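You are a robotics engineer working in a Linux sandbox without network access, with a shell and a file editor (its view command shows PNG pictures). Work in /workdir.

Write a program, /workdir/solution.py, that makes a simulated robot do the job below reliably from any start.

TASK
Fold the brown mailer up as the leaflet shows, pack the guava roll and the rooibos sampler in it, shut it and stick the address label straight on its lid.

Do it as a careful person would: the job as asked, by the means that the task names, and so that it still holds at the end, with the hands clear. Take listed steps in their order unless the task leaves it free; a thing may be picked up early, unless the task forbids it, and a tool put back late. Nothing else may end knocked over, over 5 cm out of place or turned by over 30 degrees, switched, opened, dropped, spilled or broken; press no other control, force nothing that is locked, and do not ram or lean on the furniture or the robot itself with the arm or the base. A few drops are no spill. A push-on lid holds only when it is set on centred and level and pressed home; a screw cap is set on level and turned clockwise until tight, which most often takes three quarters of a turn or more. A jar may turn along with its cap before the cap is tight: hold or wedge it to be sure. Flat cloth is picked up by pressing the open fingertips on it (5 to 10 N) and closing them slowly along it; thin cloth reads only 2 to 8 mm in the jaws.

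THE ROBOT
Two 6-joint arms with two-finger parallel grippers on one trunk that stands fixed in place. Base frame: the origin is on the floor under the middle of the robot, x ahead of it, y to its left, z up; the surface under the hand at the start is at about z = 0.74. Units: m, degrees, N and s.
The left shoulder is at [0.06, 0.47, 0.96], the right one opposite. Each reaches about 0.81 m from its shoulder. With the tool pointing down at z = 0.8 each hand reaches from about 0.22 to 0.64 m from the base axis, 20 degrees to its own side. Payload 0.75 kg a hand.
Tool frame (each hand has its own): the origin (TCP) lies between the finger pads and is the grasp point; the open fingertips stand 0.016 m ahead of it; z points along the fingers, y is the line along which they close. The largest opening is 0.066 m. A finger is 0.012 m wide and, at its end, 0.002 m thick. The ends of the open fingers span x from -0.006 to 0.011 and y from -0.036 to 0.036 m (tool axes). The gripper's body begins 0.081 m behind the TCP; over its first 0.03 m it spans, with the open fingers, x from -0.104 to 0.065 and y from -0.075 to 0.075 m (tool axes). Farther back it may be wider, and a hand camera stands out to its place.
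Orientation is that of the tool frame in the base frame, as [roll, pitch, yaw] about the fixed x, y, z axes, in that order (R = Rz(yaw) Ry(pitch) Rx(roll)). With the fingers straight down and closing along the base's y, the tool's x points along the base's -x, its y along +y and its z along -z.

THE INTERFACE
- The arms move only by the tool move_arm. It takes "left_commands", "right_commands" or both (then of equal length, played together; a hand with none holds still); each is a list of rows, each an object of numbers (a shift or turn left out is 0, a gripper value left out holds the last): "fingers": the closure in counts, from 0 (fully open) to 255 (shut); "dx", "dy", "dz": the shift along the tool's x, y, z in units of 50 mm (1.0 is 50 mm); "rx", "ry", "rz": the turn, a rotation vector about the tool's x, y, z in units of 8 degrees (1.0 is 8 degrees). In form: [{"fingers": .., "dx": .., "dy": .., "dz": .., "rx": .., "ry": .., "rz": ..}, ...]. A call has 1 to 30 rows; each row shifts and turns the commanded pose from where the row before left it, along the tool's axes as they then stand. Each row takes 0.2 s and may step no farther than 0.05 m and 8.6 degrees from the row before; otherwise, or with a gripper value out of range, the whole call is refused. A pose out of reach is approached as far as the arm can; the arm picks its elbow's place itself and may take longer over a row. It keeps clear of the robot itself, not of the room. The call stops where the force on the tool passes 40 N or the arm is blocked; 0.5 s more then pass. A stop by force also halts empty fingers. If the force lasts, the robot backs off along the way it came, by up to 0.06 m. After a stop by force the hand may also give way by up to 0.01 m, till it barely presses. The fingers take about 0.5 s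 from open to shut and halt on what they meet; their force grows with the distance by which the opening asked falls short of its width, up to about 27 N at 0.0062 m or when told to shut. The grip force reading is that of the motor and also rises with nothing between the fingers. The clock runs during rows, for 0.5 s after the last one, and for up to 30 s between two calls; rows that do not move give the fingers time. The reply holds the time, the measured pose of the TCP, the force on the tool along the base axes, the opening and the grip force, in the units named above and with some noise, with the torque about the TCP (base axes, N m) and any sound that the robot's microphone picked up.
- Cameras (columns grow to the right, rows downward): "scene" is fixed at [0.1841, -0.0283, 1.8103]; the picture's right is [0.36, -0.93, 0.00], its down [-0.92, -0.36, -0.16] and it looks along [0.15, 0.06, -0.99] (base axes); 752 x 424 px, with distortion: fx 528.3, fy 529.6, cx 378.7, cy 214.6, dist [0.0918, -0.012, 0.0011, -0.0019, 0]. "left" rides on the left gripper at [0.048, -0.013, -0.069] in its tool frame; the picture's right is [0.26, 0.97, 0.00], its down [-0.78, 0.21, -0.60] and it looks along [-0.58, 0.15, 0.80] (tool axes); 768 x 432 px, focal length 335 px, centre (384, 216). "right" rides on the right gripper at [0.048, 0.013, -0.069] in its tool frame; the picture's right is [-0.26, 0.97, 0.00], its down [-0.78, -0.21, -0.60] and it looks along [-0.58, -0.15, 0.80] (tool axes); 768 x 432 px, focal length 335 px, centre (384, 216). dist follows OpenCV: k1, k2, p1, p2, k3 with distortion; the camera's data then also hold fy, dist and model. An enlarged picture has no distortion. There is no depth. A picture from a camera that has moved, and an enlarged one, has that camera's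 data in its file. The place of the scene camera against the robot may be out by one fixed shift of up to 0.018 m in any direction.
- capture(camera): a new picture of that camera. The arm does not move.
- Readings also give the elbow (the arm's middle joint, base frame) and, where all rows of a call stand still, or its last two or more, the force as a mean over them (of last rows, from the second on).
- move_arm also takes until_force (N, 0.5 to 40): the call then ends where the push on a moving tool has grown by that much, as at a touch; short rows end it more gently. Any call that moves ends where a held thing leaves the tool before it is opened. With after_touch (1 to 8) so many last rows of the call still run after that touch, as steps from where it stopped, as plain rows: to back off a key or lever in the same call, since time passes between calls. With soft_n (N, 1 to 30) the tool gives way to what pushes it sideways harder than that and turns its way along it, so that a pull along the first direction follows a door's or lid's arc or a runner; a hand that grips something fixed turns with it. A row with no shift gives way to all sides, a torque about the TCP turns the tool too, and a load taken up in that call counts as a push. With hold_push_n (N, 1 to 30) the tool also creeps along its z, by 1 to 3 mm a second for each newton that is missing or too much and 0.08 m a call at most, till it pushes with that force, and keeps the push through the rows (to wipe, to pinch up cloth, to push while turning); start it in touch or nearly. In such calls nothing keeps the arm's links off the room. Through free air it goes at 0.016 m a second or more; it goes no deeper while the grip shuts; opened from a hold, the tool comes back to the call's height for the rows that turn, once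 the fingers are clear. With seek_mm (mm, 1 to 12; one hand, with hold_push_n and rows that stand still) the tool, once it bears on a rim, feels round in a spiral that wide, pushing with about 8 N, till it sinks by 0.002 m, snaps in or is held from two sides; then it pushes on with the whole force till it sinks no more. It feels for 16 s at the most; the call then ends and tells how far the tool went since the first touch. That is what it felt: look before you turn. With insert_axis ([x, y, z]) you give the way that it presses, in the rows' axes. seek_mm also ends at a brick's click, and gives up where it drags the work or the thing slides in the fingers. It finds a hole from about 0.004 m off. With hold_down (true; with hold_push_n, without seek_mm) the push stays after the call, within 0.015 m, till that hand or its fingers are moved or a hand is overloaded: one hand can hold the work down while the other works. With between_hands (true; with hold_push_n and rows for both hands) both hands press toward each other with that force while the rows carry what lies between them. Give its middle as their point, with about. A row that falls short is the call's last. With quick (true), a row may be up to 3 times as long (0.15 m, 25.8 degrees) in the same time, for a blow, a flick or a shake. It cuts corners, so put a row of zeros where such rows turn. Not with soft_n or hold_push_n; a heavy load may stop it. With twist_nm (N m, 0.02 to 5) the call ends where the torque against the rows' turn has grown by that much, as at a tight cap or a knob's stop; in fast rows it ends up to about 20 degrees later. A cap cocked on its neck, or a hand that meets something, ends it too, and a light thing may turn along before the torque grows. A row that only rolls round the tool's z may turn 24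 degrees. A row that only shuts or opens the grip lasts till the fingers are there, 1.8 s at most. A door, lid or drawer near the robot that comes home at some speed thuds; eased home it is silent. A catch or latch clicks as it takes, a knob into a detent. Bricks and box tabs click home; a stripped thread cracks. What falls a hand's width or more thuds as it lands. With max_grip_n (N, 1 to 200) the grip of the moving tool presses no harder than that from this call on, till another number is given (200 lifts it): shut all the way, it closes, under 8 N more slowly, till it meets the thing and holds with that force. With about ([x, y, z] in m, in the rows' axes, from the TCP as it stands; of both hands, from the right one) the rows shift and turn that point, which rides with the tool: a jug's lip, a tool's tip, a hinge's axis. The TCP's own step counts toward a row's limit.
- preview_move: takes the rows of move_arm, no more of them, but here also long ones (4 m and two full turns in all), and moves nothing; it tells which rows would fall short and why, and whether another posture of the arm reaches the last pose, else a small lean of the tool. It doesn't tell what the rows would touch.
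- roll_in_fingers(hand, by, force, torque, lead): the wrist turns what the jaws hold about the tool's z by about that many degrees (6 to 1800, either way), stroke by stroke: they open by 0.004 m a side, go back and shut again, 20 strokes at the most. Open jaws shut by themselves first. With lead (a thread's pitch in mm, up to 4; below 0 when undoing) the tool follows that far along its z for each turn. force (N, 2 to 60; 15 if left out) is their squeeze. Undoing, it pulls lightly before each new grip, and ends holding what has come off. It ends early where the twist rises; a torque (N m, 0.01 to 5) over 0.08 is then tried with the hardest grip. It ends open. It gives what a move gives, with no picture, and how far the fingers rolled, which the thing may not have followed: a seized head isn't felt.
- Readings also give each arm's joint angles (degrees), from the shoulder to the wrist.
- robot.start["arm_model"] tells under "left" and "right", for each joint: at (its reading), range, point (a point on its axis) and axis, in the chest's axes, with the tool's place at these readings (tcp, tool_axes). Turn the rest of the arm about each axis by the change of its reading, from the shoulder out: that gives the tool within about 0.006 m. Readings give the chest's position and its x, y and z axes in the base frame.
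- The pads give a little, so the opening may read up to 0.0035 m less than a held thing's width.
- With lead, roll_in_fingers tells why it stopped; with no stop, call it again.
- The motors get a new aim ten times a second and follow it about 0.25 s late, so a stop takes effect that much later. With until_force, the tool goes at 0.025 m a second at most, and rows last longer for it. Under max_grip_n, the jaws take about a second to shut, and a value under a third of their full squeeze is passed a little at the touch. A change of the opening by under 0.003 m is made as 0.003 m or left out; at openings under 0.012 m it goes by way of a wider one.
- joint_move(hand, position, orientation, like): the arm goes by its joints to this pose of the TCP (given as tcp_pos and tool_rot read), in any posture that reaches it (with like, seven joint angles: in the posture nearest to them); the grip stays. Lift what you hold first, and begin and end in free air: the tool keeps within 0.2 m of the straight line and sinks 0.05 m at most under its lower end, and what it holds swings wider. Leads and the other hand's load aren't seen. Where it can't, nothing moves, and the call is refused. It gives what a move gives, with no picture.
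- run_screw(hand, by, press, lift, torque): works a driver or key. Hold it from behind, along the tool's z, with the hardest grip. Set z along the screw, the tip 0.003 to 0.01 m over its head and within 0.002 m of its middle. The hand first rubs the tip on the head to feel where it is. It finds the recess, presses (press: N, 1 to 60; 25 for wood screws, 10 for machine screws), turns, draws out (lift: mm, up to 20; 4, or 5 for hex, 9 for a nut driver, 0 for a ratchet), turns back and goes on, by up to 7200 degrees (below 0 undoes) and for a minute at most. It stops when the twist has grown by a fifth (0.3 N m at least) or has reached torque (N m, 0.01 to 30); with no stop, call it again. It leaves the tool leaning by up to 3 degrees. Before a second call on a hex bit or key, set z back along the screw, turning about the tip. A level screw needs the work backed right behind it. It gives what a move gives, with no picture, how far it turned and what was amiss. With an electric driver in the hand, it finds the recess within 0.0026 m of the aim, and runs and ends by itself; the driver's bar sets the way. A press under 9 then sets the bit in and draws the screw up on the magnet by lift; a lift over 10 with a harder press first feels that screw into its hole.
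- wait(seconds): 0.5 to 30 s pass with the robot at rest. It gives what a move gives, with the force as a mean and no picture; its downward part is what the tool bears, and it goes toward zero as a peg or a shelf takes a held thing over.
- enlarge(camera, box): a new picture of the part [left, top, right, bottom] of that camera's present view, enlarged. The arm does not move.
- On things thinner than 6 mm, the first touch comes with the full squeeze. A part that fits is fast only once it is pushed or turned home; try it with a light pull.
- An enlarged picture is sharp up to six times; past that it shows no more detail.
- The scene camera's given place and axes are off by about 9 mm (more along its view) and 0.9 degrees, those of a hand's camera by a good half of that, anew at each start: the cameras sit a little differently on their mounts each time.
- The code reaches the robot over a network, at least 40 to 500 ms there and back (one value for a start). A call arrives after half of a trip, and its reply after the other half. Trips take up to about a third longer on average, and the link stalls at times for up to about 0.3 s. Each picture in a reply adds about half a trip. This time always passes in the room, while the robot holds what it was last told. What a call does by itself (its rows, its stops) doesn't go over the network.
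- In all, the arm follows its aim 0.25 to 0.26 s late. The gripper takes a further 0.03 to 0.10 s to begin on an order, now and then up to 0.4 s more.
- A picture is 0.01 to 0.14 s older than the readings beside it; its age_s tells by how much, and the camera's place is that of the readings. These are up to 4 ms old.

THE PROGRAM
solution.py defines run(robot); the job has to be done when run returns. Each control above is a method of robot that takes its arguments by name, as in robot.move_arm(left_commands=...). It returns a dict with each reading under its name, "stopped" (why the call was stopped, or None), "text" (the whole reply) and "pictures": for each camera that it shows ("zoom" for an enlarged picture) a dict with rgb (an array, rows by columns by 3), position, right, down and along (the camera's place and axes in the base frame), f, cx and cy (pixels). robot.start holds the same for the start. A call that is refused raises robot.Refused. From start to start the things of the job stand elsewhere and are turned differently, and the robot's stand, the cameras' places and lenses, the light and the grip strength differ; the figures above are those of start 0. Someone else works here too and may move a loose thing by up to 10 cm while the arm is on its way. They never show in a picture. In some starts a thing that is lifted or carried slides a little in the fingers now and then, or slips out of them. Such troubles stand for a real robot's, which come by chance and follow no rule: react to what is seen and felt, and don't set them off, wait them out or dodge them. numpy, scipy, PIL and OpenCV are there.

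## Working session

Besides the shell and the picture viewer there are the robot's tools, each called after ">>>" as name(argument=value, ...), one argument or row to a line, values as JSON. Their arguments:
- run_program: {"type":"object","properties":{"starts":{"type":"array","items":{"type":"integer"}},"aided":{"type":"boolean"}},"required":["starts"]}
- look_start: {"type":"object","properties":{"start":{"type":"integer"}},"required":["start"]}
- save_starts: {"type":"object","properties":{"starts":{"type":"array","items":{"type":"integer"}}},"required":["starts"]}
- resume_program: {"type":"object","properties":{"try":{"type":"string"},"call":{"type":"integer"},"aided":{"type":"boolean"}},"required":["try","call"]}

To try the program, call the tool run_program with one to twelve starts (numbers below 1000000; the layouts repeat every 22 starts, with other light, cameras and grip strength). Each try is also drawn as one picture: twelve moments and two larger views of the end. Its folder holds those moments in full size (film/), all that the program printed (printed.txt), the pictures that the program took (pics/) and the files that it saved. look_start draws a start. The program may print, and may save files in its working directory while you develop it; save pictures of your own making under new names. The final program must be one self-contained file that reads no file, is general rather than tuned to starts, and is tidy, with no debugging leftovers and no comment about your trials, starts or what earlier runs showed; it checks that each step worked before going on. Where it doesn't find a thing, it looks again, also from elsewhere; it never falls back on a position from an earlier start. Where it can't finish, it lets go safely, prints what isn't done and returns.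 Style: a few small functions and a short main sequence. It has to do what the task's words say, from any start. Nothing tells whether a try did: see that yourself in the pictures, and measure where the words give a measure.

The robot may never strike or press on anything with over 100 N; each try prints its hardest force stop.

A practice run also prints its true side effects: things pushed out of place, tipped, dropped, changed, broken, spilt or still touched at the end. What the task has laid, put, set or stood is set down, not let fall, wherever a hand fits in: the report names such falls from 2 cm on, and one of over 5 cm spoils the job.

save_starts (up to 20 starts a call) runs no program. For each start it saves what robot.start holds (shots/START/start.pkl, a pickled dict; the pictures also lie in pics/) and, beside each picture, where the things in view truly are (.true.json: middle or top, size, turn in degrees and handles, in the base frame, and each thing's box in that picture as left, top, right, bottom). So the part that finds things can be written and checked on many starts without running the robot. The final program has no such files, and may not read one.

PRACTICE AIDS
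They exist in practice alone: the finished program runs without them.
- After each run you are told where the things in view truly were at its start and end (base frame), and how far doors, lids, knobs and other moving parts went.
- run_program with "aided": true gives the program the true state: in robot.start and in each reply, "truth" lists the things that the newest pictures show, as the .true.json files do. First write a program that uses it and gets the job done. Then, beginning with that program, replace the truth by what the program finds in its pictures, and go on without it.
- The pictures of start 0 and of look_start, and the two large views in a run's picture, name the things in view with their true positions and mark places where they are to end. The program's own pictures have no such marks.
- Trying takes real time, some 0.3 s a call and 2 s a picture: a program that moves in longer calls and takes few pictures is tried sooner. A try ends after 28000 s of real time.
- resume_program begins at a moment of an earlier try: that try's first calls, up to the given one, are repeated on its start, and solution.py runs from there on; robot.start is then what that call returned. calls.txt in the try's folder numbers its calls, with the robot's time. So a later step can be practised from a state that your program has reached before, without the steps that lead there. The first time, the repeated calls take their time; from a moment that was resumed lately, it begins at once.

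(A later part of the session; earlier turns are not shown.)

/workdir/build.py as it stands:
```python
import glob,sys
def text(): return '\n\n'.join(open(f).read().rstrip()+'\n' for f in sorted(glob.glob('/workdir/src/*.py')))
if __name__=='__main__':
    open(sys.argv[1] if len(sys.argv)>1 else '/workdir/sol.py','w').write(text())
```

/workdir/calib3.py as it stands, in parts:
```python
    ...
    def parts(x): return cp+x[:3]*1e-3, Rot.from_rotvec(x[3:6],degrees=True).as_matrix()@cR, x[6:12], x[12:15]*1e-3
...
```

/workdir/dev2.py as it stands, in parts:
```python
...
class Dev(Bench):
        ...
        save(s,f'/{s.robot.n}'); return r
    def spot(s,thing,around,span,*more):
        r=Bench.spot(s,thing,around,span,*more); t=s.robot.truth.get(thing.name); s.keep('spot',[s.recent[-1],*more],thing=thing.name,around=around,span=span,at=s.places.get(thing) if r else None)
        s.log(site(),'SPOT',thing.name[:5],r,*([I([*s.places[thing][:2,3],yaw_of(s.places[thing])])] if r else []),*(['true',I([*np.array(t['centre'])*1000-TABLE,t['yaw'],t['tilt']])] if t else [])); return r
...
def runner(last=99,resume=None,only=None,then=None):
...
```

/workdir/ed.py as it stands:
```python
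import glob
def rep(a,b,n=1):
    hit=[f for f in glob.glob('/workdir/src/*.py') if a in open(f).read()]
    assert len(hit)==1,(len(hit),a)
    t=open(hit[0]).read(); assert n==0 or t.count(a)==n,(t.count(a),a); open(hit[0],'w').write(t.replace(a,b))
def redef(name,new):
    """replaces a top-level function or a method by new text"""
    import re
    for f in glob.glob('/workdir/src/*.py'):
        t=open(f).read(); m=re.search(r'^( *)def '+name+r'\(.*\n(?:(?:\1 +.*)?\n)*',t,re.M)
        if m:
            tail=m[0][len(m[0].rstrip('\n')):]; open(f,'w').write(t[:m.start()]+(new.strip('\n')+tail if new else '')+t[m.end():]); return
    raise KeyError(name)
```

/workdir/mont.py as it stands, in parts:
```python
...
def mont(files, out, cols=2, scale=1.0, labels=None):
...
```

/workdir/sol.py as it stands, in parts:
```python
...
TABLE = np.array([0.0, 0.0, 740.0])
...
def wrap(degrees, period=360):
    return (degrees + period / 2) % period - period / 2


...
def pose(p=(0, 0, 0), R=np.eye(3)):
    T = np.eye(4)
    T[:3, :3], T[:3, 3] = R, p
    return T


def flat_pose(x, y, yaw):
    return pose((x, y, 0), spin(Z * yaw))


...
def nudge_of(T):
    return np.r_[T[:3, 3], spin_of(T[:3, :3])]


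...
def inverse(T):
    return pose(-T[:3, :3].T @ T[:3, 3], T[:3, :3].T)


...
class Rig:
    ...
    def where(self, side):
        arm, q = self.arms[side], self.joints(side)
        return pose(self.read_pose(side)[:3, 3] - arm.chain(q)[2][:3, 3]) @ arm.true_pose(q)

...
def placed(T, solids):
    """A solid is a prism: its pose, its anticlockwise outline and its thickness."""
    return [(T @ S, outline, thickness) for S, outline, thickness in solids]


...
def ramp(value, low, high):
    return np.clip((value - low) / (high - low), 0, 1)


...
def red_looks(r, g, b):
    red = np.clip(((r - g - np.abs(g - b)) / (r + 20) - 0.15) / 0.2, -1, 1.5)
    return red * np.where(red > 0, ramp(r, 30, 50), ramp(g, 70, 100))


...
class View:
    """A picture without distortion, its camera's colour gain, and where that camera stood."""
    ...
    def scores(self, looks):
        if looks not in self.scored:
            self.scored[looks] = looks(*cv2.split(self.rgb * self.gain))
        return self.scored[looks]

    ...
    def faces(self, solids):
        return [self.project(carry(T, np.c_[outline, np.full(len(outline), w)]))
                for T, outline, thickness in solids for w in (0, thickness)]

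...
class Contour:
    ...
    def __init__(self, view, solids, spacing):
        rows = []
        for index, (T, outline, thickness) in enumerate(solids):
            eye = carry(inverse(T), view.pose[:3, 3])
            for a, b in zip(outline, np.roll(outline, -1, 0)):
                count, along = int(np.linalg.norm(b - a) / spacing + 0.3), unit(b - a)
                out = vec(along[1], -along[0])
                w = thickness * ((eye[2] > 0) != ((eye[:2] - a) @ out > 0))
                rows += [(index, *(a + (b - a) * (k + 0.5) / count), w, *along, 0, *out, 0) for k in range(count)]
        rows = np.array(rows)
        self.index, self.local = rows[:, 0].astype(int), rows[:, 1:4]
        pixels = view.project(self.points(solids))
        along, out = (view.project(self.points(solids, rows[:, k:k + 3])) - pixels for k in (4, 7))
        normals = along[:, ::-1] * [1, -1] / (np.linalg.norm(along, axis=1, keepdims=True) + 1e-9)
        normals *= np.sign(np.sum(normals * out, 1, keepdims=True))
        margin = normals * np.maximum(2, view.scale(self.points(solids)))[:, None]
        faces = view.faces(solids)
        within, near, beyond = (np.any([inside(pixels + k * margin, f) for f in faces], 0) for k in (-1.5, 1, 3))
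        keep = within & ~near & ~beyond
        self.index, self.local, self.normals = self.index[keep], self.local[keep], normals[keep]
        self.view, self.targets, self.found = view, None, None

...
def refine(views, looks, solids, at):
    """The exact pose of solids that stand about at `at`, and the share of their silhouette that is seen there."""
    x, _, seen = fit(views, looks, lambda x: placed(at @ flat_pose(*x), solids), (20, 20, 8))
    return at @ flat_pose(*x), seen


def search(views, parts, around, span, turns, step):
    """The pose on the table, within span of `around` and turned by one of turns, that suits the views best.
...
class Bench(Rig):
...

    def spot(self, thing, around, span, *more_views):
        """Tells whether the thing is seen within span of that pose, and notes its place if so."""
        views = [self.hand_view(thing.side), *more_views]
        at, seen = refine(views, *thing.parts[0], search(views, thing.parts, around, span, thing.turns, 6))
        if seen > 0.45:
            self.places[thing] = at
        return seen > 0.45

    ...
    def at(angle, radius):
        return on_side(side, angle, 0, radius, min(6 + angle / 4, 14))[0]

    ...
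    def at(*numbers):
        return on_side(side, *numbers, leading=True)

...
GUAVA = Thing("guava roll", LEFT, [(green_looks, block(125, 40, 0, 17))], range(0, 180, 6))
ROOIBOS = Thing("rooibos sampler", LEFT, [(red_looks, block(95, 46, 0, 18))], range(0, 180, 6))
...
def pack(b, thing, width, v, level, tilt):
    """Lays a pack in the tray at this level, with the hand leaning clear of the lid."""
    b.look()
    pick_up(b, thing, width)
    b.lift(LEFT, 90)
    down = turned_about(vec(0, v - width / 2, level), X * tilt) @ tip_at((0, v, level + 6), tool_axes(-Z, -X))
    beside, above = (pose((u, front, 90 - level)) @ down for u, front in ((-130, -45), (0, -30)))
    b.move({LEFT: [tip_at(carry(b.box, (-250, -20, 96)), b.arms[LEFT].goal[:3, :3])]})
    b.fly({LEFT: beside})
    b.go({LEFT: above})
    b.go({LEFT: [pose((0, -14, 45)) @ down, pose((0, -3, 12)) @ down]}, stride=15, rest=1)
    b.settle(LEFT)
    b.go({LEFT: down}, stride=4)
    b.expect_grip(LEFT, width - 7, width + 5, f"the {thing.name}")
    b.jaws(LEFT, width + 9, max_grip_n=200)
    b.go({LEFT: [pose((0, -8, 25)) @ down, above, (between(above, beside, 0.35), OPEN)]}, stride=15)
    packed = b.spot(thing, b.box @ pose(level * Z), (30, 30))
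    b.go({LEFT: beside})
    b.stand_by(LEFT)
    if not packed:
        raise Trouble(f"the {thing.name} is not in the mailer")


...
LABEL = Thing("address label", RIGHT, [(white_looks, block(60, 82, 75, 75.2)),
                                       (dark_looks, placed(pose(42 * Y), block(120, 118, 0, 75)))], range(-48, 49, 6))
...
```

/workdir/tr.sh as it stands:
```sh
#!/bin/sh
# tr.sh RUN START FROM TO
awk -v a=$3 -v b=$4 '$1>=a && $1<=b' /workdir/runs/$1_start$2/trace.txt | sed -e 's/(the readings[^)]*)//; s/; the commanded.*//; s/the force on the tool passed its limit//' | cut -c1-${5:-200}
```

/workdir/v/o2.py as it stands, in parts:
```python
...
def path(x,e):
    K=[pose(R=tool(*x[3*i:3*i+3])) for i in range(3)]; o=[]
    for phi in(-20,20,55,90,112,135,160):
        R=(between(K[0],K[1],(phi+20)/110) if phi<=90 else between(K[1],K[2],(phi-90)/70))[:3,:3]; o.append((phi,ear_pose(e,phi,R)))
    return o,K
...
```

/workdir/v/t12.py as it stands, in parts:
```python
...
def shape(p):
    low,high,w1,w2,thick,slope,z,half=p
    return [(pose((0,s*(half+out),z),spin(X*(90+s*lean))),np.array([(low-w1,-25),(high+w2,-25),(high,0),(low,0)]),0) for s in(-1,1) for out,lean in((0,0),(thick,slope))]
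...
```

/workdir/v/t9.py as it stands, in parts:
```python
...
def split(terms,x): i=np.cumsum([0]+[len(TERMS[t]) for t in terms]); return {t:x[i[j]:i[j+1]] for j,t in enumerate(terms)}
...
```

```bash
cd /workdir && for s in 110 112 115 122; do echo == $s; grep -n "SPOT" runs/070_start$s/trace.txt | awk -F: '{print $2":"$3}' | awk '$1>600' | head -9| cut -c1-140; done; cat v/lay.py | head -50; cat mont.py
```

```text
== 110
696 find:880 SPOT guava True (385,362,-70) true (387,362,8,-71,0)
699 pick_up:1257 SPOT guava True (386,353,-71) true (387,362,8,-71,0)
702 pick_up:1257 SPOT guava False true (387,362,8,-71,0)
719 find:880 SPOT guava True (385,361,-71) true (387,362,8,-71,0)
722 pick_up:1257 SPOT guava True (383,361,-71) true (387,362,8,-71,0)
725 pick_up:1257 SPOT guava True (380,366,-68) true (387,362,8,-71,0)
748 pack:1282 SPOT guava False true (405,39,11,-90,0)
767 find:880 SPOT guava False true (405,39,11,-90,0)
771 find:880 SPOT guava False true (405,39,11,-90,0)
== 112
639 find:880 SPOT guava True (413,327,60) true (417,327,8,60,0)
642 pick_up:1257 SPOT guava True (410,329,60) true (417,327,8,60,0)
645 pick_up:1257 SPOT guava True (406,324,63) true (417,327,8,60,0)
669 pack:1282 SPOT guava False true (407,8,11,-93,0)
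688 find:880 SPOT guava False true (407,8,11,-93,0)
692 find:880 SPOT guava False true (407,8,11,-93,0)
696 find:880 SPOT guava False true (407,8,11,-93,0)
700 find:880 SPOT guava False true (407,8,11,-93,0)
715 find:880 SPOT guava False true (407,8,11,-93,0)
== 115
689 find:880 SPOT guava True (532,238,20) true (531,241,8,20,0)
692 pick_up:1257 SPOT guava True (541,240,19) true (531,241,8,20,0)
695 pick_up:1257 SPOT guava False true (531,241,8,20,0)
712 find:880 SPOT guava True (532,238,20) true (531,241,8,20,0)
715 pick_up:1257 SPOT guava True (533,238,19) true (531,241,8,20,0)
718 pick_up:1257 SPOT guava False true (531,241,8,20,0)
735 find:880 SPOT guava True (532,239,20) true (531,241,8,20,0)
738 pick_up:1257 SPOT guava False true (531,241,8,20,0)
755 find:880 SPOT guava True (533,239,20) true (531,241,8,20,0)
== 122
637 find:880 SPOT guava True (528,206,-91) true (530,207,8,-91,0)
640 pick_up:1257 SPOT guava True (527,208,-91) true (530,207,8,-91,0)
643 pick_up:1257 SPOT guava False true (530,207,8,-91,0)
660 find:880 SPOT guava True (528,206,-91) true (530,207,8,-91,0)
663 pick_up:1257 SPOT guava True (528,208,-91) true (530,207,8,-91,0)
666 pick_up:1257 SPOT guava True (526,208,-89) true (530,207,8,-91,0)
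689 pack:1282 SPOT guava False true (409,-22,11,-90,0)
708 find:880 SPOT guava False true (409,-22,11,-90,0)
712 find:880 SPOT guava False true (409,-22,11,-90,0)
import sys; sys.path.insert(0,'/workdir')
import json,glob
from sol import *
def layout(s):
    tr={}
    for f in glob.glob(f'/workdir/shots/{s}/pics/*.true.json'):
        for t in json.load(open(f))['things']: tr[t['name']]=t
    return tr
import cv2, numpy as np, sys
def mont(files, out, cols=2, scale=1.0, labels=None):
    ims=[cv2.imread(f) if isinstance(f,str) else f for f in files]
    h=max(i.shape[0] for i in ims); w=max(i.shape[1] for i in ims)
    rows=(len(ims)+cols-1)//cols
    M=np.zeros((rows*h,cols*w,3),np.uint8)
    for k,i in enumerate(ims):
        i=i.copy()
        if labels is not None:
            cv2.putText(i,str(labels[k]),(5,20),0,0.6,(0,0,255),2)
        M[(k//cols)*h:(k//cols)*h+i.shape[0],(k%cols)*w:(k%cols)*w+i.shape[1]]=i
    if scale!=1: M=cv2.resize(M,None,fx=scale,fy=scale,interpolation=cv2.INTER_AREA if scale<1 else cv2.INTER_CUBIC)
    cv2.imwrite(out,M)
if __name__=="__main__":
    mont(sys.argv[4:],sys.argv[1],int(sys.argv[2]),float(sys.argv[3]),[f.split('/')[-1] for f in sys.argv[4:]])
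```

```bash
cd /workdir && cat > v/lk.py <<'EOF'
"""helpers to reload looks"""
import sys,pickle,types,glob
sys.path.insert(0,'/workdir')
import build
sol=types.ModuleType('sol'); sys.modules['sol']=sol; exec(compile(build.text(),'sol.py','exec'),sol.__dict__)
from sol import *
from mont import mont
np.set_printoptions(suppress=True,linewidth=200,precision=1)
THINGS={t.name:t for t in(GUAVA,ROOIBOS,LABEL)}
def load(run,start,n):
    return loadf(f'/workdir/runs/{run}_start{start}/looks/{n:04}.pkl')
def loadf(f):
    d=pickle.load(open(f,'rb')); vs=[]
    for j,p,fo,c in d['views']:
        v=View.__new__(View); v.rgb=cv2.imdecode(j,1)[...,::-1].astype(np.float32); v.pose,v.focal,v.centre,v.gain,v.scored=p,fo,c,np.ones(3,np.float32),{}
        vs.append(v)
    d['views']=vs; return d
def true_at(d,name):
    t=d['truth'][name]; c=np.array(t['centre'])*1000-TABLE
    return flat_pose(c[0],c[1],t['yaw']),c[2]
def draw(v,*sets):
    im=np.ascontiguousarray(v.rgb[...,::-1].clip(0,255).astype(np.uint8))
    for solids,col in sets:
        for f in v.faces(solids): cv2.polylines(im,[np.round(f*8).clip(-1e5,1e5).astype(np.int32)],True,col,1,cv2.LINE_AA,3)
    return im
EOF
cat > v/t_spot.py <<'EOF'
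from lk import *
ims=[];lab=[]
for s,n in ((110,699),(110,702),(110,748),(115,692),(115,695),(115,738),(122,643),(122,689)):
    d=load('070',s,n); th=THINGS[d['thing']]; at,z=true_at(d,th.name)
    ims.append(draw(d['views'][0],(placed(at@pose(Z*(z-8.5)),th.parts[0][1]),(0,0,255)))); lab.append(f'{s} {n}')
mont(ims,'/workdir/v/o.png',2,0.8,lab)
EOF
cd v && python t_spot.py
```

```text
(no output)
```

View /workdir/v/o.png

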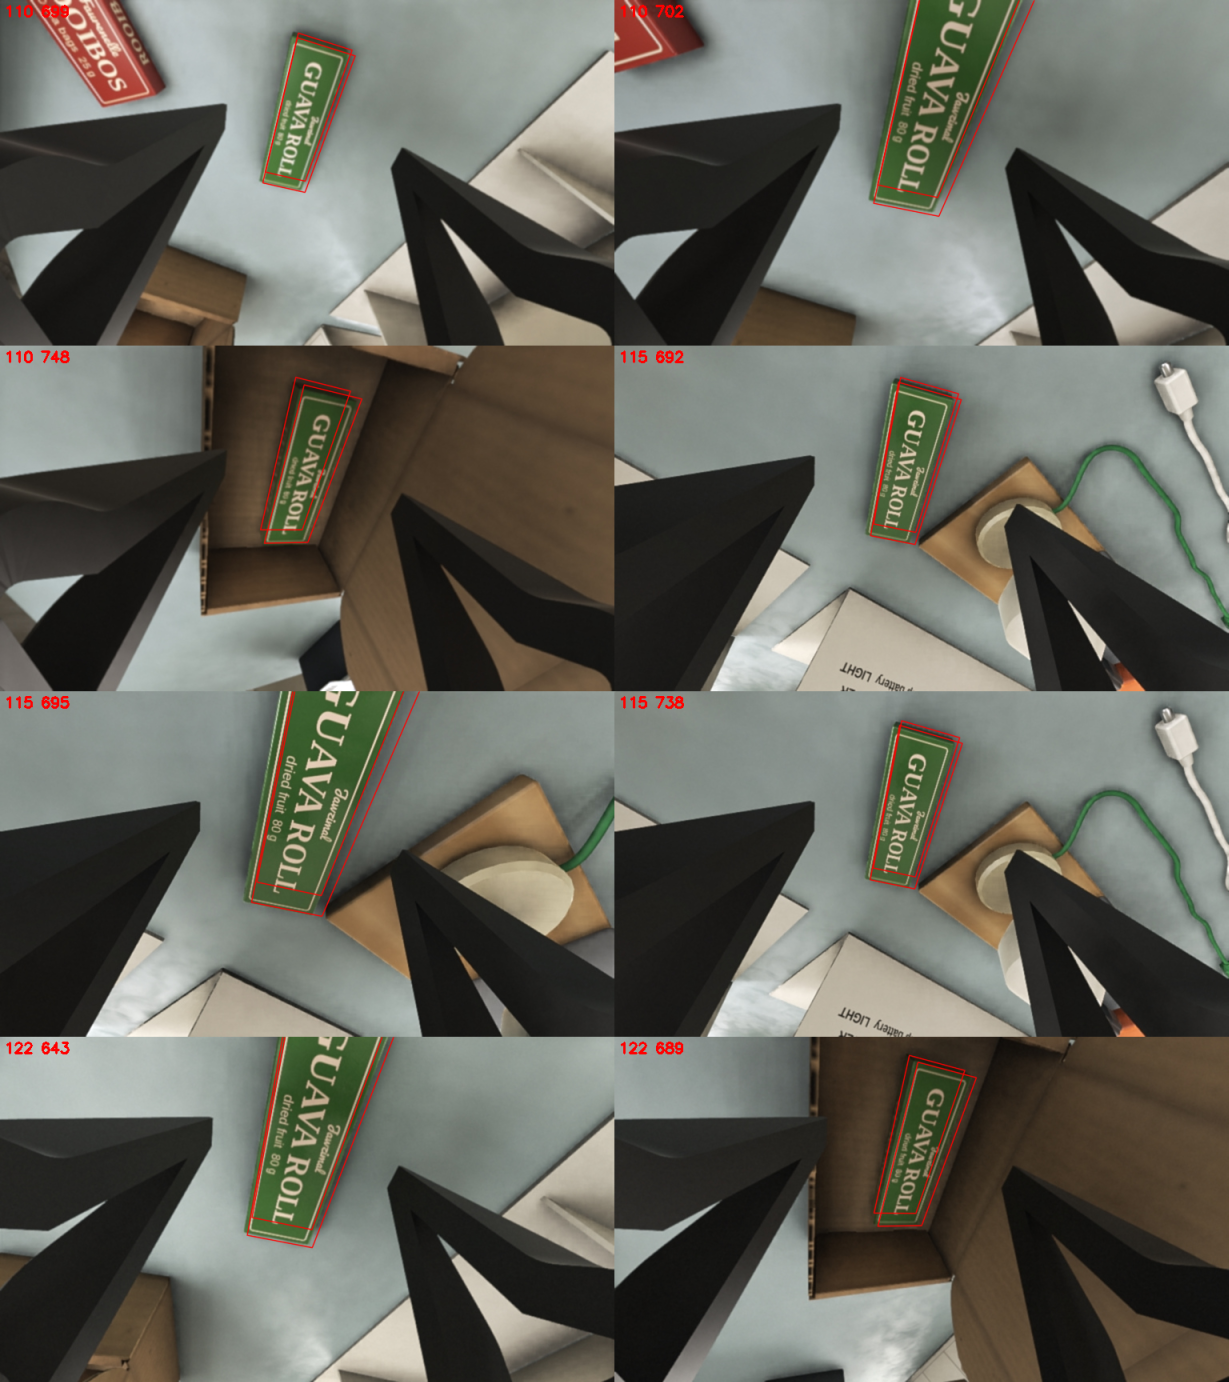

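```bash
cd /workdir && python - <<'EOF'
from ed import *
redef('green_looks','''def pack_looks(hue, lit, r, g, b):
    """Scores a pack by its hue, with the print on it filled in."""
    around = np.maximum(ramp(g, 70, 100), ramp(r - b, 12, 25))
    score = np.clip(hue, -1, 1.5) * np.where(hue > 0, lit, around)
    return cv2.morphologyEx(score, cv2.MORPH_CLOSE, cv2.getStructuringElement(cv2.MORPH_ELLIPSE, (15, 15)))


def green_looks(r, g, b):
    return pack_looks(((g - np.maximum(r, b)) / (g + 20) - 0.1) / 0.1, ramp(g, 20, 40), r, g, b)
''')
redef('red_looks','''def red_looks(r, g, b):
    return pack_looks(((r - g - np.abs(g - b)) / (r + 20) - 0.15) / 0.2, ramp(r, 30, 50), r, g, b)
''')
EOF
cat > v/t_spot2.py <<'EOF'
from lk import *
import time
for f in sorted(glob.glob('/workdir/runs/0[67][0-9]_*/looks/*.pkl')):
    if not any(r in f for r in sys.argv[1:]): continue
    d=pickle.load(open(f,'rb'))
    if d['kind']!='spot' or d['thing']=='address label': continue
    d=loadf(f); th=THINGS[d['thing']]; T,z=true_at(d,th.name)
    if z>10 and d['span'][0]>100: continue
    t=time.time()
    at,seen=refine(d['views'],*th.parts[0],search(d['views'],th.parts,d['around'],d['span'],th.turns,6))
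    e=nudge_of(inverse(T)@at)[[0,1,5]]; e[2]=wrap(e[2],180)
    print(f[14:26],f[-8:-4],th.name[:5],d['site'][:7],e,round(seen,2),'was',d['at'] is not None,round(time.time()-t,1))
EOF
cd v && python t_spot2.py 070_ | awk '{printf "%s%s", $0, (NR%2?" || ":"\n")}' | sed 's/070_start//g'
```

```text
110 0049 guava find:88 [-0.2 -2.7  0.2] 0.98 was True 1.4 || 110 0053 rooib find:88 [-1.  -3.6 -0.7] 0.88 was True 1.3
110 0696 guava find:88 [-0.6 -1.7  0.6] 0.98 was True 1.4 || 110 0699 guava pick_up [-0.2 -3.8  0.2] 0.89 was True 0.1
110 0702 guava pick_up [-1.7 -3.8  0.1] 0.58 was False 0.1 || 110 0719 guava find:88 [-0.3 -1.9  0.3] 0.98 was True 1.3
110 0722 guava pick_up [-0.7 -4.3  0.3] 0.94 was True 0.1 || 110 0725 guava pick_up [-1.6 -3.7  0.2] 0.82 was True 0.0
110 0748 guava pack:12 [ 5.6  4.  -0. ] 0.38 was False 0.0 || 111 0049 guava find:88 [-1.9  2.2  0. ] 1.0 was True 1.3
111 0061 guava find:88 [-1.5  2.2 -0.1] 1.0 was True 1.3 || 111 0065 rooib find:88 [-2.2 -0.4  0.6] 1.0 was True 1.2
112 0048 guava find:88 [-2.3  5.6  0.2] 1.0 was True 1.3 || 112 0052 rooib find:88 [ 1.2 -4.8  0.5] 1.0 was True 1.2
112 0639 guava find:88 [-2.3  4.5  0.1] 1.0 was True 1.3 || 112 0642 guava pick_up [-1.7  6.8 -0.1] 0.98 was True 0.0
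112 0645 guava pick_up [-3.8  6.2  0.1] 0.53 was True 0.1 || 112 0669 guava pack:12 [ 5.1 -0.7  4.8] 0.2 was False 0.0
115 0056 guava find:88 [ 1.  -2.9 -0.1] 1.0 was True 1.3 || 115 0090 guava find:88 [ 1.4 -3.6 -0.6] 0.86 was True 1.3
115 0094 rooib find:88 [-0.   1.9  0.3] 1.0 was True 1.2 || 115 0689 guava find:88 [ 0.3 -3.9 -0.7] 0.89 was True 1.4
115 0692 guava pick_up [ 1.  -4.7 -0.7] 0.67 was True 0.1 || 115 0695 guava pick_up [ 0.4 -4.8 -0.1] 0.44 was False 0.1
115 0712 guava find:88 [ 0.5 -3.4 -0.6] 0.89 was True 1.4 || 115 0715 guava pick_up [ 0.8 -3.7 -0.6] 0.92 was True 0.1
115 0718 guava pick_up [-0.4 -4.4 -0.2] 0.32 was False 0.1 || 115 0735 guava find:88 [ 0.7 -3.5 -0.6] 0.89 was True 1.3
115 0738 guava pick_up [ 1.1 -4.8 -0.5] 0.68 was False 0.1 || 115 0755 guava find:88 [ 0.9 -3.2 -0.1] 0.88 was True 1.3
115 0758 guava pick_up [ 1.7 -5.  -0.6] 0.7 was True 0.0 || 115 0761 guava pick_up [-0.4 -4.2 -0.1] 0.53 was False 0.0
122 0048 guava find:88 [-0.  -2.3  0.3] 1.0 was True 1.3 || 122 0060 guava find:88 [ 0.  -1.8 -0.4] 0.98 was True 1.4
122 0064 rooib find:88 [-2.7  0.2 -0.3] 1.0 was True 1.3 || 122 0076 rooib find:88 [-0.9 -0.4 -0.2] 0.98 was True 1.3
122 0637 guava find:88 [ 0.2 -1.7 -0.4] 0.95 was True 1.4 || 122 0640 guava pick_up [-1.  -2.9 -0. ] 0.67 was True 0.0
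122 0643 guava pick_up [-1.7 -2.1 -0.4] 0.5 was False 0.0 || 122 0660 guava find:88 [ 0.4 -1.7 -0.3] 0.98 was True 1.4
122 0663 guava pick_up [-0.9 -2.3 -0.2] 0.67 was True 0.1 || 122 0666 guava pick_up [-1.4 -2.  -0.3] 0.5 was True 0.0
122 0689 guava pack:12 [-0.9 -1.1  3.5] 0.26 was False 0.0 || 129 0049 guava find:88 [-1.4 -4.5  0.2] 0.98 was True 1.3
129 0053 rooib find:88 [-3.  -1.8  0.5] 0.93 was True 1.2 || 
```

```bash
cd /workdir && cat > v/t_spot.py <<'EOF'
from lk import *
ims=[];lab=[]
for s,n in ((115,718),(112,669),(112,642)):
    d=load('070',s,n); th=THINGS[d['thing']]; T,z=true_at(d,th.name); v=d['views'][0]
    at,seen=refine(d['views'],*th.parts[0],search(d['views'],th.parts,d['around'],d['span'],th.turns,6))
    print(d['truth'][th.name])
    ims.append(draw(v,(placed(at,th.parts[0][1]),(0,0,255)))[:300,200:600]); lab.append(f'{s} {n}')
    sc=v.scores(th.parts[0][0]); ims.append(cv2.cvtColor(np.uint8((sc+1)*100),cv2.COLOR_GRAY2BGR)[:300,200:600]); lab.append('')
mont(ims,'/workdir/v/o.png',2,1.3,lab)
EOF
cd v && python t_spot.py
```

```text
{'name': 'guava roll', 'centre': [0.531, 0.241, 0.748], 'size': [0.125, 0.04, 0.017], 'yaw': 20.0, 'tilt': 0, 'foot_top_z': [0.74, 0.757], 'n': 718}
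{'name': 'guava roll', 'centre': [0.407, 0.008, 0.751], 'size': [0.125, 0.04, 0.017], 'yaw': -93.0, 'tilt': 0, 'foot_top_z': [0.743, 0.76], 'n': 669}
{'name': 'guava roll', 'centre': [0.417, 0.327, 0.748], 'size': [0.125, 0.04, 0.017], 'yaw': 60.0, 'tilt': 0, 'foot_top_z': [0.74, 0.757], 'n': 642}
```

View /workdir/v/o.png

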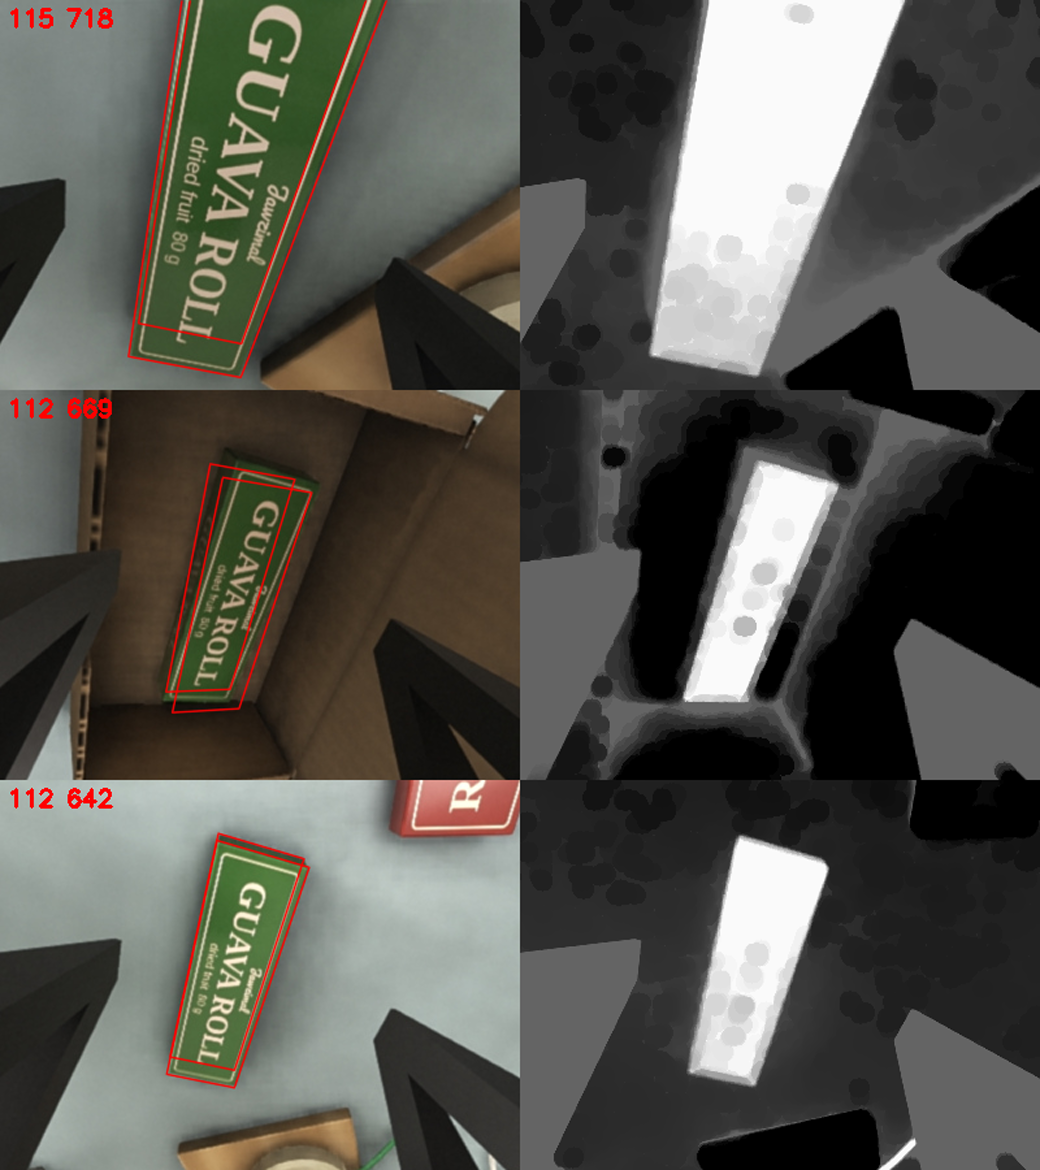

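```bash
cd /workdir && python - <<'EOF'
from ed import *
redef('pack_looks','''def pack_looks(hue, brightness):
    """Scores a pack by its hue, with the print on it filled in."""
    score = np.minimum(np.clip(hue, -1, 1.5), (brightness - 20) / 10)
    return cv2.morphologyEx(score, cv2.MORPH_CLOSE, cv2.getStructuringElement(cv2.MORPH_ELLIPSE, (15, 15)))
''')
rep("/ 0.1, ramp(g, 20, 40), r, g, b)","/ 0.1, g)")
rep("/ 0.2, ramp(r, 30, 50), r, g, b)","/ 0.2, r - 10)")
rep("keep = within & ~near & ~beyond","keep = within & ~near & ~beyond & np.all((pixels > 0) & (pixels < view.rgb.shape[1::-1]), 1)")
EOF
cd v && python t_spot2.py 070_ | awk '{printf "%s%s", $0, (NR%2?" || ":"\n")}' | sed 's/070_start//g; s/ was [A-Za-z]* [0-9.]*//g'
```

```text
110 0049 guava find:88 [-0.2 -2.4  0.2] 0.98 || 110 0053 rooib find:88 [-1.  -3.3 -0.9] 1.0
110 0696 guava find:88 [-0.5 -1.1  0.4] 0.98 || 110 0699 guava pick_up [-0.2 -3.8  0.2] 1.0
110 0702 guava pick_up [-1.7 -3.9  0.2] 1.0 || 110 0719 guava find:88 [-0.3 -1.7  0.2] 0.97
110 0722 guava pick_up [-0.7 -4.3  0.3] 1.0 || 110 0725 guava pick_up [-1.6 -3.7  0.2] 1.0
110 0748 guava pack:12 [5.1 3.9 0.2] 0.5 || 111 0049 guava find:88 [-1.9  2.2  0. ] 1.0
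111 0061 guava find:88 [-1.8  2.2 -0.1] 1.0 || 111 0065 rooib find:88 [-2.2  0.   0.3] 1.0
112 0048 guava find:88 [-2.3  5.4  0.2] 1.0 || 112 0052 rooib find:88 [ 1.2 -4.4  0.4] 1.0
112 0639 guava find:88 [-2.3  4.3  0.1] 1.0 || 112 0642 guava pick_up [-1.7  6.8 -0. ] 1.0
112 0645 guava pick_up [-3.8  6.1  0.1] 0.96 || 112 0669 guava pack:12 [ 1.9  3.5 -0.3] 0.5
115 0056 guava find:88 [ 1.  -3.  -0.1] 1.0 || 115 0090 guava find:88 [ 1.4 -3.6 -0.4] 1.0
115 0094 rooib find:88 [-0.1  1.9  0. ] 1.0 || 115 0689 guava find:88 [ 0.4 -3.5 -0.1] 1.0
115 0692 guava pick_up [ 1.  -4.7 -0.5] 1.0 || 115 0695 guava pick_up [ 0.3 -4.8 -0.3] 1.0
115 0712 guava find:88 [ 0.5 -3.2 -0.2] 1.0 || 115 0715 guava pick_up [ 0.8 -3.6 -0.5] 1.0
115 0718 guava pick_up [-0.4 -4.6 -0.3] 1.0 || 115 0735 guava find:88 [ 0.7 -3.3 -0.2] 1.0
115 0738 guava pick_up [ 1.1 -4.7 -0.4] 1.0 || 115 0755 guava find:88 [ 0.9 -3.2  0. ] 0.98
115 0758 guava pick_up [ 1.8 -4.9 -0.4] 1.0 || 115 0761 guava pick_up [-0.3 -4.4 -0.4] 1.0
122 0048 guava find:88 [-0.  -2.2  0.3] 1.0 || 122 0060 guava find:88 [ 0.  -1.7 -0.4] 0.95
122 0064 rooib find:88 [-2.2  0.2 -0.2] 1.0 || 122 0076 rooib find:88 [-1.1 -0.3 -0.4] 0.98
122 0637 guava find:88 [ 0.2 -1.7 -0.4] 0.95 || 122 0640 guava pick_up [-0.9 -2.7 -0.2] 1.0
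122 0643 guava pick_up [-1.8 -2.1 -0.4] 0.94 || 122 0660 guava find:88 [ 0.4 -1.7 -0.3] 0.97
122 0663 guava pick_up [-0.9 -2.1 -0.3] 0.98 || 122 0666 guava pick_up [-1.4 -2.1 -0.2] 0.92
122 0689 guava pack:12 [ 1.6  2.  -0.4] 0.5 || 129 0049 guava find:88 [-1.9 -4.6  0.1] 0.98
129 0053 rooib find:88 [-2.6 -1.2 -0.2] 0.98 || 
```

```bash
cd /workdir && python - <<'EOF'
from ed import *
rep("keep = within & ~near & ~beyond & np.all((pixels > 0) & (pixels < view.rgb.shape[1::-1]), 1)","keep = within & ~near & ~beyond")
rep("def spot(self, thing, around, span, *more_views):","def spot(self, thing, around, span, *more_views, least=0.45):")
rep('''        if seen > 0.45:
            self.places[thing] = at
        return seen > 0.45''','''        if seen > least:
            self.places[thing] = at
        return seen > least''')
rep("packed = b.spot(thing, b.box @ pose(level * Z), (30, 30))","packed = b.spot(thing, b.box @ pose(level * Z), (30, 30), least=0.3)")
EOF
sed -i 's/def spot(s,thing,around,span,\*more):/def spot(s,thing,around,span,*more,**kw):/; s/r=Bench.spot(s,thing,around,span,\*more);/r=Bench.spot(s,thing,around,span,*more,**kw);/' dev2.py
cat >> dev2.py <<'EOF'
def here(): return int(os.getcwd().split('start')[-1].split('_')[0])
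def from_run(run,k,**kw): return runner(resume=(f'{run}_start{here()}',k),**kw)
EOF
grep "## 10" runs/070_*/trace.txt; cd v; python t_spot2.py 070_ | grep pick_up | awk '{print $(NF-3)}' | sort -n | head -3
cd ..; cat > solution.py <<'EOF'
import sys; sys.path.insert(0,'/workdir')
from dev2 import *
run=from_run('070',10)
EOF
grep -c . runs/070_start112/calls.txt; sed -n 628,634p runs/070_start112/calls.txt | cut -c1-150
```

```text
runs/070_start110/trace.txt:689 ## 10 pack the guava roll t=859 box (397,40,-90)
runs/070_start112/trace.txt:632 ## 10 pack the guava roll t=801 box (398,15,-90)
runs/070_start115/trace.txt:682 ## 10 pack the guava roll t=790 box (397,-12,-89)
runs/070_start122/trace.txt:630 ## 10 pack the guava roll t=782 box (399,-22,-89)
0.7
0.71
0.76
762
628 796.0 s preview_move
629 801.1 s move_arm
630 801.3 s capture
631 801.5 s capture
632 801.8 s enlarge
633 802.7 s capture
634 802.9 s capture
```

>>> resume_program(
  try="070_start112",
  call=632,
  aided=true,
)

```text
start 112: the program ran to its end; ended at 1080 s after 289 calls; force stops 0; side effects: none; picture: runs/071_start112/film.png
truly, at the start (base frame, m): brown mailer middle [0.355, -0.009, 0.741], turned -117.0 degrees; guava roll middle [0.417, 0.327, 0.748], turned 60.0 degrees; brown mailer inside top [0.359, -0.011, 0.743], turned -117.0 degrees; rooibos sampler middle [0.297, 0.241, 0.749], turned -104.0 degrees; address label middle [0.305, -0.417, 0.815], turned -74.0 degrees; brown mailer right outer wall middle [0.299, -0.119, 0.741], turned to -0.0 degrees (shut 90.0, open 0.0); brown mailer right front ear middle [0.227, -0.072, 0.741], turned to -0.0 degrees (shut 90.0, open 0.0); brown mailer right wall top middle [0.284, -0.148, 0.741], turned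 to 0.0 degrees (shut 90.0, open 0.0); brown mailer left front ear middle [0.333, 0.132, 0.741], turned to -0.0 degrees (shut 90.0, open 0.0); brown mailer right inner wall middle [0.269, -0.176, 0.741], turned to 0.0 degrees (shut 90.0, open 0.0); brown mailer left outer wall middle [0.412, 0.1, 0.741], turned to -0.0 degrees (shut 90.0, open 0.0); brown mailer right back ear middle [0.378, -0.15, 0.741], turned to 0.0 degrees (shut 90.0, open 0.0); brown mailer front wall middle [0.279, 0.03, 0.741], turned to 0.0 degrees (shut 90.0, open 0.0); brown mailer left wall top middle [0.427, 0.129, 0.741], turned to 0.0 degrees (shut 90.0, open 0.0); brown mailer left inner wall middle [0.442, 0.158, 0.741], turned to 0.0 degrees (shut 90.0, open 0.0); brown mailer back wall middle [0.432, -0.049, 0.741], turned to -0.0 degrees (shut 90.0, open 0.0)
truly, at the end (base frame, m): brown mailer middle [0.427, 0.051, 0.741], turned -88.0 degrees; address label middle [0.305, -0.417, 0.815], turned -74.0 degrees; brown mailer right wall top middle [0.429, -0.039, 0.801], turned to 82.5 degrees (shut 90.0, open 0.0); brown mailer left wall top middle [0.424, 0.141, 0.801], turned to 85.7 degrees (shut 90.0, open 0.0); brown mailer right lid wing middle [0.426, -0.026, 0.815], turned to 103.1 degrees (shut 90.0, open 0.0); brown mailer left lid wing middle [0.422, 0.128, 0.815], turned to 103.1 degrees (shut 90.0, open 0.0); brown mailer right outer wall middle [0.429, -0.043, 0.771], turned to 89.6 degrees (shut 90.0, open 0.0); brown mailer right front ear middle [0.398, -0.04, 0.77], turned to 89.5 degrees (shut 90.0, open 0.0); brown mailer left outer wall middle [0.424, 0.144, 0.771], turned to 89.5 degrees (shut 90.0, open 0.0); brown mailer right inner wall middle [0.429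, -0.036, 0.772], turned to 96.7 degrees (shut 90.0, open 0.0); brown mailer left front ear middle [0.393, 0.14, 0.77], turned to 89.5 degrees (shut 90.0, open 0.0); brown mailer left inner wall middle [0.424, 0.137, 0.772], turned to 93.6 degrees (shut 90.0, open 0.0); label feeder middle [0.345, -0.405, 0.777], turned -74.0 degrees; brown mailer tuck flap middle [0.366, 0.049, 0.865], turned to 30.7 degrees (shut 90.0, open 0.0); brown mailer lid middle [0.437, 0.051, 0.832], turned to 54.0 degrees (shut 90.0, open 0.0); white plug middle [0.274, 0.466, 0.746], turned -179.0 degrees
truly, parts that move: brown mailer right outer wall turns from 90 (shut) to 0 (open) degrees: -0 at the start, -0 to 90.5 on the way, 89.6 at the end; brown mailer right front ear turns from 90 (shut) to 0 (open) degrees: -0 at the start, -13.8 to 158.1 on the way, 89.5 at the end; brown mailer right wall top turns from 90 (shut) to 0 (open) degrees: 0 at the start, -0.2 to 98.8 on the way, 82.5 at the end; brown mailer left front ear turns from 90 (shut) to 0 (open) degrees: -0 at the start, -13.8 to 151.1 on the way, 89.5 at the end; brown mailer right inner wall turns from 90 (shut) to 0 (open) degrees: 0 at the start, 0 to 101.6 on the way, 96.7 at the end; brown mailer left outer wall turns from 90 (shut) to 0 (open) degrees: -0 at the start, -1 to 90.6 on the way, 89.5 at the end; brown mailer right back ear turns from 90 (shut) to 0 (open) degrees: 0 at the start, -7.6 to 158.5 on the way, 89.5 at the end; brown mailer front wall turns from 90 (shut) to 0 (open) degrees: 0 at the start, 0 to 142.9 on the way, 90.2 at the end
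787 Trying to shut the lid: the lid does not stay shut
829 Trying to shut the lid: the lid does not stay shut
871 Trying to shut the lid: the lid does not stay shut
913 Trying to shut the lid: the lid does not stay shut
FAILED 13 shut the lid
```

```bash
cd /workdir && ./tr.sh 071 112 632 790 170 | grep -v "stand_by"
```

```text
632 ## 10 pack the guava roll t=802 box (398,15,-90)
635 pack:1272 LOOK [-2.  -3.3  0.5] 0.94 wallb=91 lid=-1 wallf=90 wingL=12 outerL=89 innerL=116 outerR=89 innerR=100 | LG=11 LWT=86 LfE=90 LiW=94 LoW=90 RWT=82 RbE=90 RfE
637 find:883 L(-387,-155,269)e(-1,1,-1)F(2,9,3)g66.0 B(2,3,1,-0) 
639 find:884 SPOT guava True (412,327,60) true (417,327,8,60,0)
641 pick_up:1259 L(-268,-9,120)e(1,0,0)F(-5,-9,2)g66.0 B(2,3,1,-0) 
642 pick_up:1261 SPOT guava True (411,329,60) true (417,327,8,60,0)
644 pick_up:1259 L(-302,9,47)e(3,-1,2)F(2,3,4)g66.0 B(2,3,1,-0) 
645 pick_up:1261 SPOT guava True (410,327,60) true (417,327,8,60,0)
647 pick_up:1263 L(-310,14,26)e(2,-0,1)F(2,2,5)g66.0 B(2,3,1,-0) 
649 pick_up:1265 L(-311,14,6)e(1,0,-0)F(1,1,5)g66.0 B(2,3,1,-0) 
651 pick_up:1266 L(-311,14,5)e(1,0,-1)F(2,5,4)g39.4 B(2,3,1,-0) 
653 pack:1274 L(-310,14,93)e(2,0,-3)F(-1,-2,-8)g39.4 B(2,3,1,-0) 
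655 pack:1277 L(-247,-21,95)e(3,-1,-1)F(-3,-3,-3)g39.4 B(2,3,1,-0) 
658 pack:1278 L(-130,-39,100)e(-0,-0,-2)F(-9,-6,1)g39.4 B(2,3,1,-0) 
660 pack:1279 L(-1,-25,100)e(-1,-1,-2)F(-16,-7,-1)g39.4 B(2,3,1,-0) 
662 pack:1280 L(-2,5,26)e(-2,2,-2)F(-13,-9,4)g39.4 B(2,3,1,-0) 
664 pack:1282 L(-0,7,15)e(-0,1,-0)F(-15,-9,3)g39.4 B(1,1,2,-0) 
666 pack:1284 L(-0,8,15)e(-0,2,-0)F(-13,-6,2)g49.3 B(1,-2,1,1) 
668 pack:1285 L(-45,-30,103)e(1,-1,0)F(15,9,-3)g66.0 B(1,-3,1,1) 
669 pack:1286 SPOT guava True (410,10,-90) true (407,12,11,-89,0)
671 pack:1287 L(-128,-39,103)e(2,-0,1)F(11,6,-2)g66.0 B(1,-3,1,1) 
673 ## 11 pack the rooibos sampler t=845 box (398,15,-90)
676 pack:1272 LOOK [-1.7 -3.7  0.2] 0.94 wallb=90 lid=-2 wallf=89 wingL=12 outerL=89 innerL=119 outerR=89 innerR=99 | LG=11 LWT=86 LfE=90 LiW=94 LoW=90 RWT=82 RbE=90 RfE=
678 find:883 L(-387,-145,266)e(0,-1,-4)F(4,8,3)g66.0 B(2,4,1,-0) 
680 find:884 SPOT rooib True (293,241,76) true (297,241,9,-104,0)
682 pick_up:1259 L(-277,-85,116)e(-1,-4,-4)F(-3,-2,4)g66.0 B(2,4,1,-0) 
683 pick_up:1261 SPOT rooib True (291,243,76) true (297,241,9,-104,0)
685 pick_up:1259 L(-238,-91,45)e(0,2,0)F(-2,-1,4)g66.0 B(2,4,1,-0) 
686 pick_up:1261 SPOT rooib True (292,243,-104) true (297,241,9,-104,0)
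688 pick_up:1263 L(-226,-92,26)e(2,3,1)F(-7,-5,4)g66.0 B(2,4,1,-0) 
690 pick_up:1265 L(-226,-93,8)e(3,2,2)F(1,-1,5)g66.0 B(2,4,1,-0) 
692 pick_up:1266 L(-226,-92,8)e(3,3,2)F(-0,-1,2)g44.9 B(2,4,1,-0) 
694 pack:1274 L(-228,-96,97)e(1,-1,1)F(-1,-2,-8)g44.9 B(2,4,1,-0) 
696 pack:1277 L(-250,-20,97)e(-0,0,1)F(-7,-10,-1)g44.9 B(2,4,1,-0) 
698 pack:1278 L(-129,-35,106)e(1,-1,1)F(-9,-5,2)g44.9 B(2,4,1,-0) 
700 pack:1279 L(-1,-19,106)e(-1,-1,1)F(-16,-7,-0)g44.9 B(2,4,1,-0) 
702 pack:1280 L(-1,10,47)e(-1,1,1)F(-15,-7,3)g44.9 B(2,4,1,-0) 
704 pack:1282 L(2,14,40)e(2,2,6)F(-13,-7,8)g45.2 B(2,4,1,-0) 
706 pack:1284 L(2,14,35)e(2,2,1)F(-11,-7,4)g55.1 B(2,4,1,-0) 
708 pack:1285 L(-45,-24,106)e(1,-0,1)F(15,7,-2)g66.0 B(2,4,1,-0) 
709 pack:1286 SPOT rooib True (411,15,-89) true (413,14,29,-89,0)
711 pack:1287 L(-129,-32,106)e(1,1,1)F(12,6,-3)g66.0 B(2,4,1,-0) 
713 ## 12 fold the flap and the wings t=880 box (391,16,-89)
716 fold_lid_:1334 LOOK [-1.9 -3.7  0.1] 0.94 wallb=90 lid=-2 wallf=89 wingL=12 outerL=89 innerL=123 outerR=89 innerR=97 | LG=11 LWT=86 LfE=90 LiW=94 LoW=90 RWT=82 RbE=90
719 fold_flap:1314 L(-164,58,127)e(1,-1,-2)F(-4,-10,3)g34.0 R(83,90,246)e(3,1,-2)F(7,-15,-1)g0.0 B(2,4,1,-0) 
721 fold_flap:1315 L(-65,54,127)e(1,-2,-1)F(-6,-10,5)g27.9 B(2,4,1,-0) 
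723 fold_flap:1316 L(-64,54,128)e(2,-2,-1)F(-7,-9,3)g1.7 B(2,2,1,-0) LG=4 
725 fold_flap:1318 R(53,76,206)e(3,1,-3)F(-0,3,4)g0.0 B(2,1,1,-1) 
727 fold_flap:1319 R(47,42,173)e(-3,10,37)F(6,1,23)g0.0 B(-1,-1,2,-6) Lid=4 Tuck=64 
728 fold_flap:1320 B(-1,-1,2,-5) 
730 fold_flap:1321 R(150,13,190)e(-0,-2,-3)F(-6,11,-4)g0.0 B(2,-4,2,-2) Lid=0 Tuck=36 
732 fold_lid_:1336 R(156,93,127)e(1,-0,-1)F(4,-13,2)g40.1 B(2,-4,2,-2) 
734 pinch_win:1327 R(112,93,127)e(2,-1,-1)F(6,-13,3)g40.1 B(2,-4,2,-2) 
736 pinch_win:1328 R(52,57,126)e(7,5,-2)F(15,-12,7)g5.1 B(-7,6,2,-2) RG=172 
738 fold_lid_:1338 L(-64,54,128)e(2,-3,-1)F(-5,-7,3)g27.9 B(-12,1,2,-1) 
740 fold_lid_:1339 L(-144,92,127)e(1,-2,-2)F(-5,-15,2)g40.5 B(-15,4,2,-3) 
742 pinch_win:1327 L(-111,90,126)e(0,-3,-3)F(-5,-14,4)g40.5 B(-15,4,2,-3) 
744 pinch_win:1328 L(-52,56,127)e(-8,4,-2)F(-15,-10,8)g7.1 B(-6,5,2,-0) LG=172 
746 fold_lid_:1341 L(-51,5,93)e(-6,8,0)F(-10,4,6)g7.5 R(52,7,94)e(7,10,2)F(13,2,8)g5.1 B(-6,11,2,-0) Lid=56 
747 fold_lid_:1342 B(-6,12,1,-0) 
749 fold_lid_:1343 L(-50,23,113)e(-6,9,-1)F(-12,-3,-2)g7.5 R(53,25,114)e(8,10,-0)F(11,-2,-1)g5.1 B(-6,11,1,-0) Lid=34 
751 fold_lid_:1345 L(-148,6,110)e(2,-1,-0)F(5,7,-8)g50.3 R(149,7,109)e(-1,-0,-1)F(-5,8,-8)g50.0 B(-42,7,1,-4) LG=104 RG=103 
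753 ## 13 shut the lid t=960 box (391,16,-89)
756 shut_lid:1357 LOOK [-1.6 -4.8 -0. ] 0.98 wallb=89 lid=34 wallf=90 wingL=101 outerL=89 innerL=126 outerR=89 innerR=97 flap=104 wingR=103 | LG=103 LWT=86 LbE=90 LfE=90 
758 shut_lid:1358 R(118,19,162)e(3,1,-2)F(8,-13,0)g66.0 B(2,5,1,-1) 
760 shut_lid:1359 R(15,9,133)e(0,1,-1)F(-2,2,5)g66.0 B(1,5,1,-1) Lid=40 
762 shut_lid:1364 R(17,-1,127)e(2,2,-1)F(-16,17,-2)g66.0 B(0,7,1,0) Lid=46 
764 shut_lid:1364 R(16,-14,114)e(1,0,1)F(-12,12,-2)g62.2 B(0,7,1,0) Lid=57 
766 shut_lid:1364 R(14,-16,103)e(-1,-3,4)F(-13,9,-2)g46.9 B(-2,19,1,0) Lid=66 
768 shut_lid:1364 R(14,-20,92)e(-1,-2,3)F(-11,8,-3)g46.9 B(-2,20,1,0) Lid=74 
770 shut_lid:1364 R(13,-21,84)e(-2,-1,3)F(-12,9,-3)g46.9 B(-2,21,1,0) Lid=79 
772 shut_lid:1364 R(12,-22,83)e(-3,0,10)F(-8,6,-0)g46.6 B(-3,21,1,0) 
774 shut_lid:1364 R(14,-32,80)e(-1,2,4)F(10,-8,3)g66.0 B(-3,21,1,0) Lid=76 
776 shut_lid:1364 R(13,-33,72)e(-2,2,3)F(-1,2,6)g66.0 B(-3,21,1,0) Lid=83 
778 shut_lid:1364 R(12,-33,67)e(-3,3,6)F(-1,3,9)g66.0 B(-4,21,1,0) Lid=87 Tuck=32 
780 shut_lid:1365 R(13,-33,66)e(-2,3,5)F(-7,6,15)g66.0 B(-4,21,1,0) Tuck=27 
782 shut_lid:1367 R(15,-34,112)e(-0,2,2)F(-3,2,-6)g66.0 B(-0,18,1,0) Lid=62 Tuck=30 
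787 shut_lid:1369 LOOK [-3.7 -4.2  0.4] 0.94 wallb=90 lid=52 wallf=90 wingL=101 outerL=92 innerL=126 outerR=86 innerR=97 flap=104 wingR=106 | LG=103 LWT=86 LbE=90 LfE=90 
787 !! Trying to shut the lid: the lid does not stay shut
789 let_go:792 L(-208,-38,160)e(0,-1,-0)F(0,0,-7)g66.0 B(4,4,1,-0) 
```

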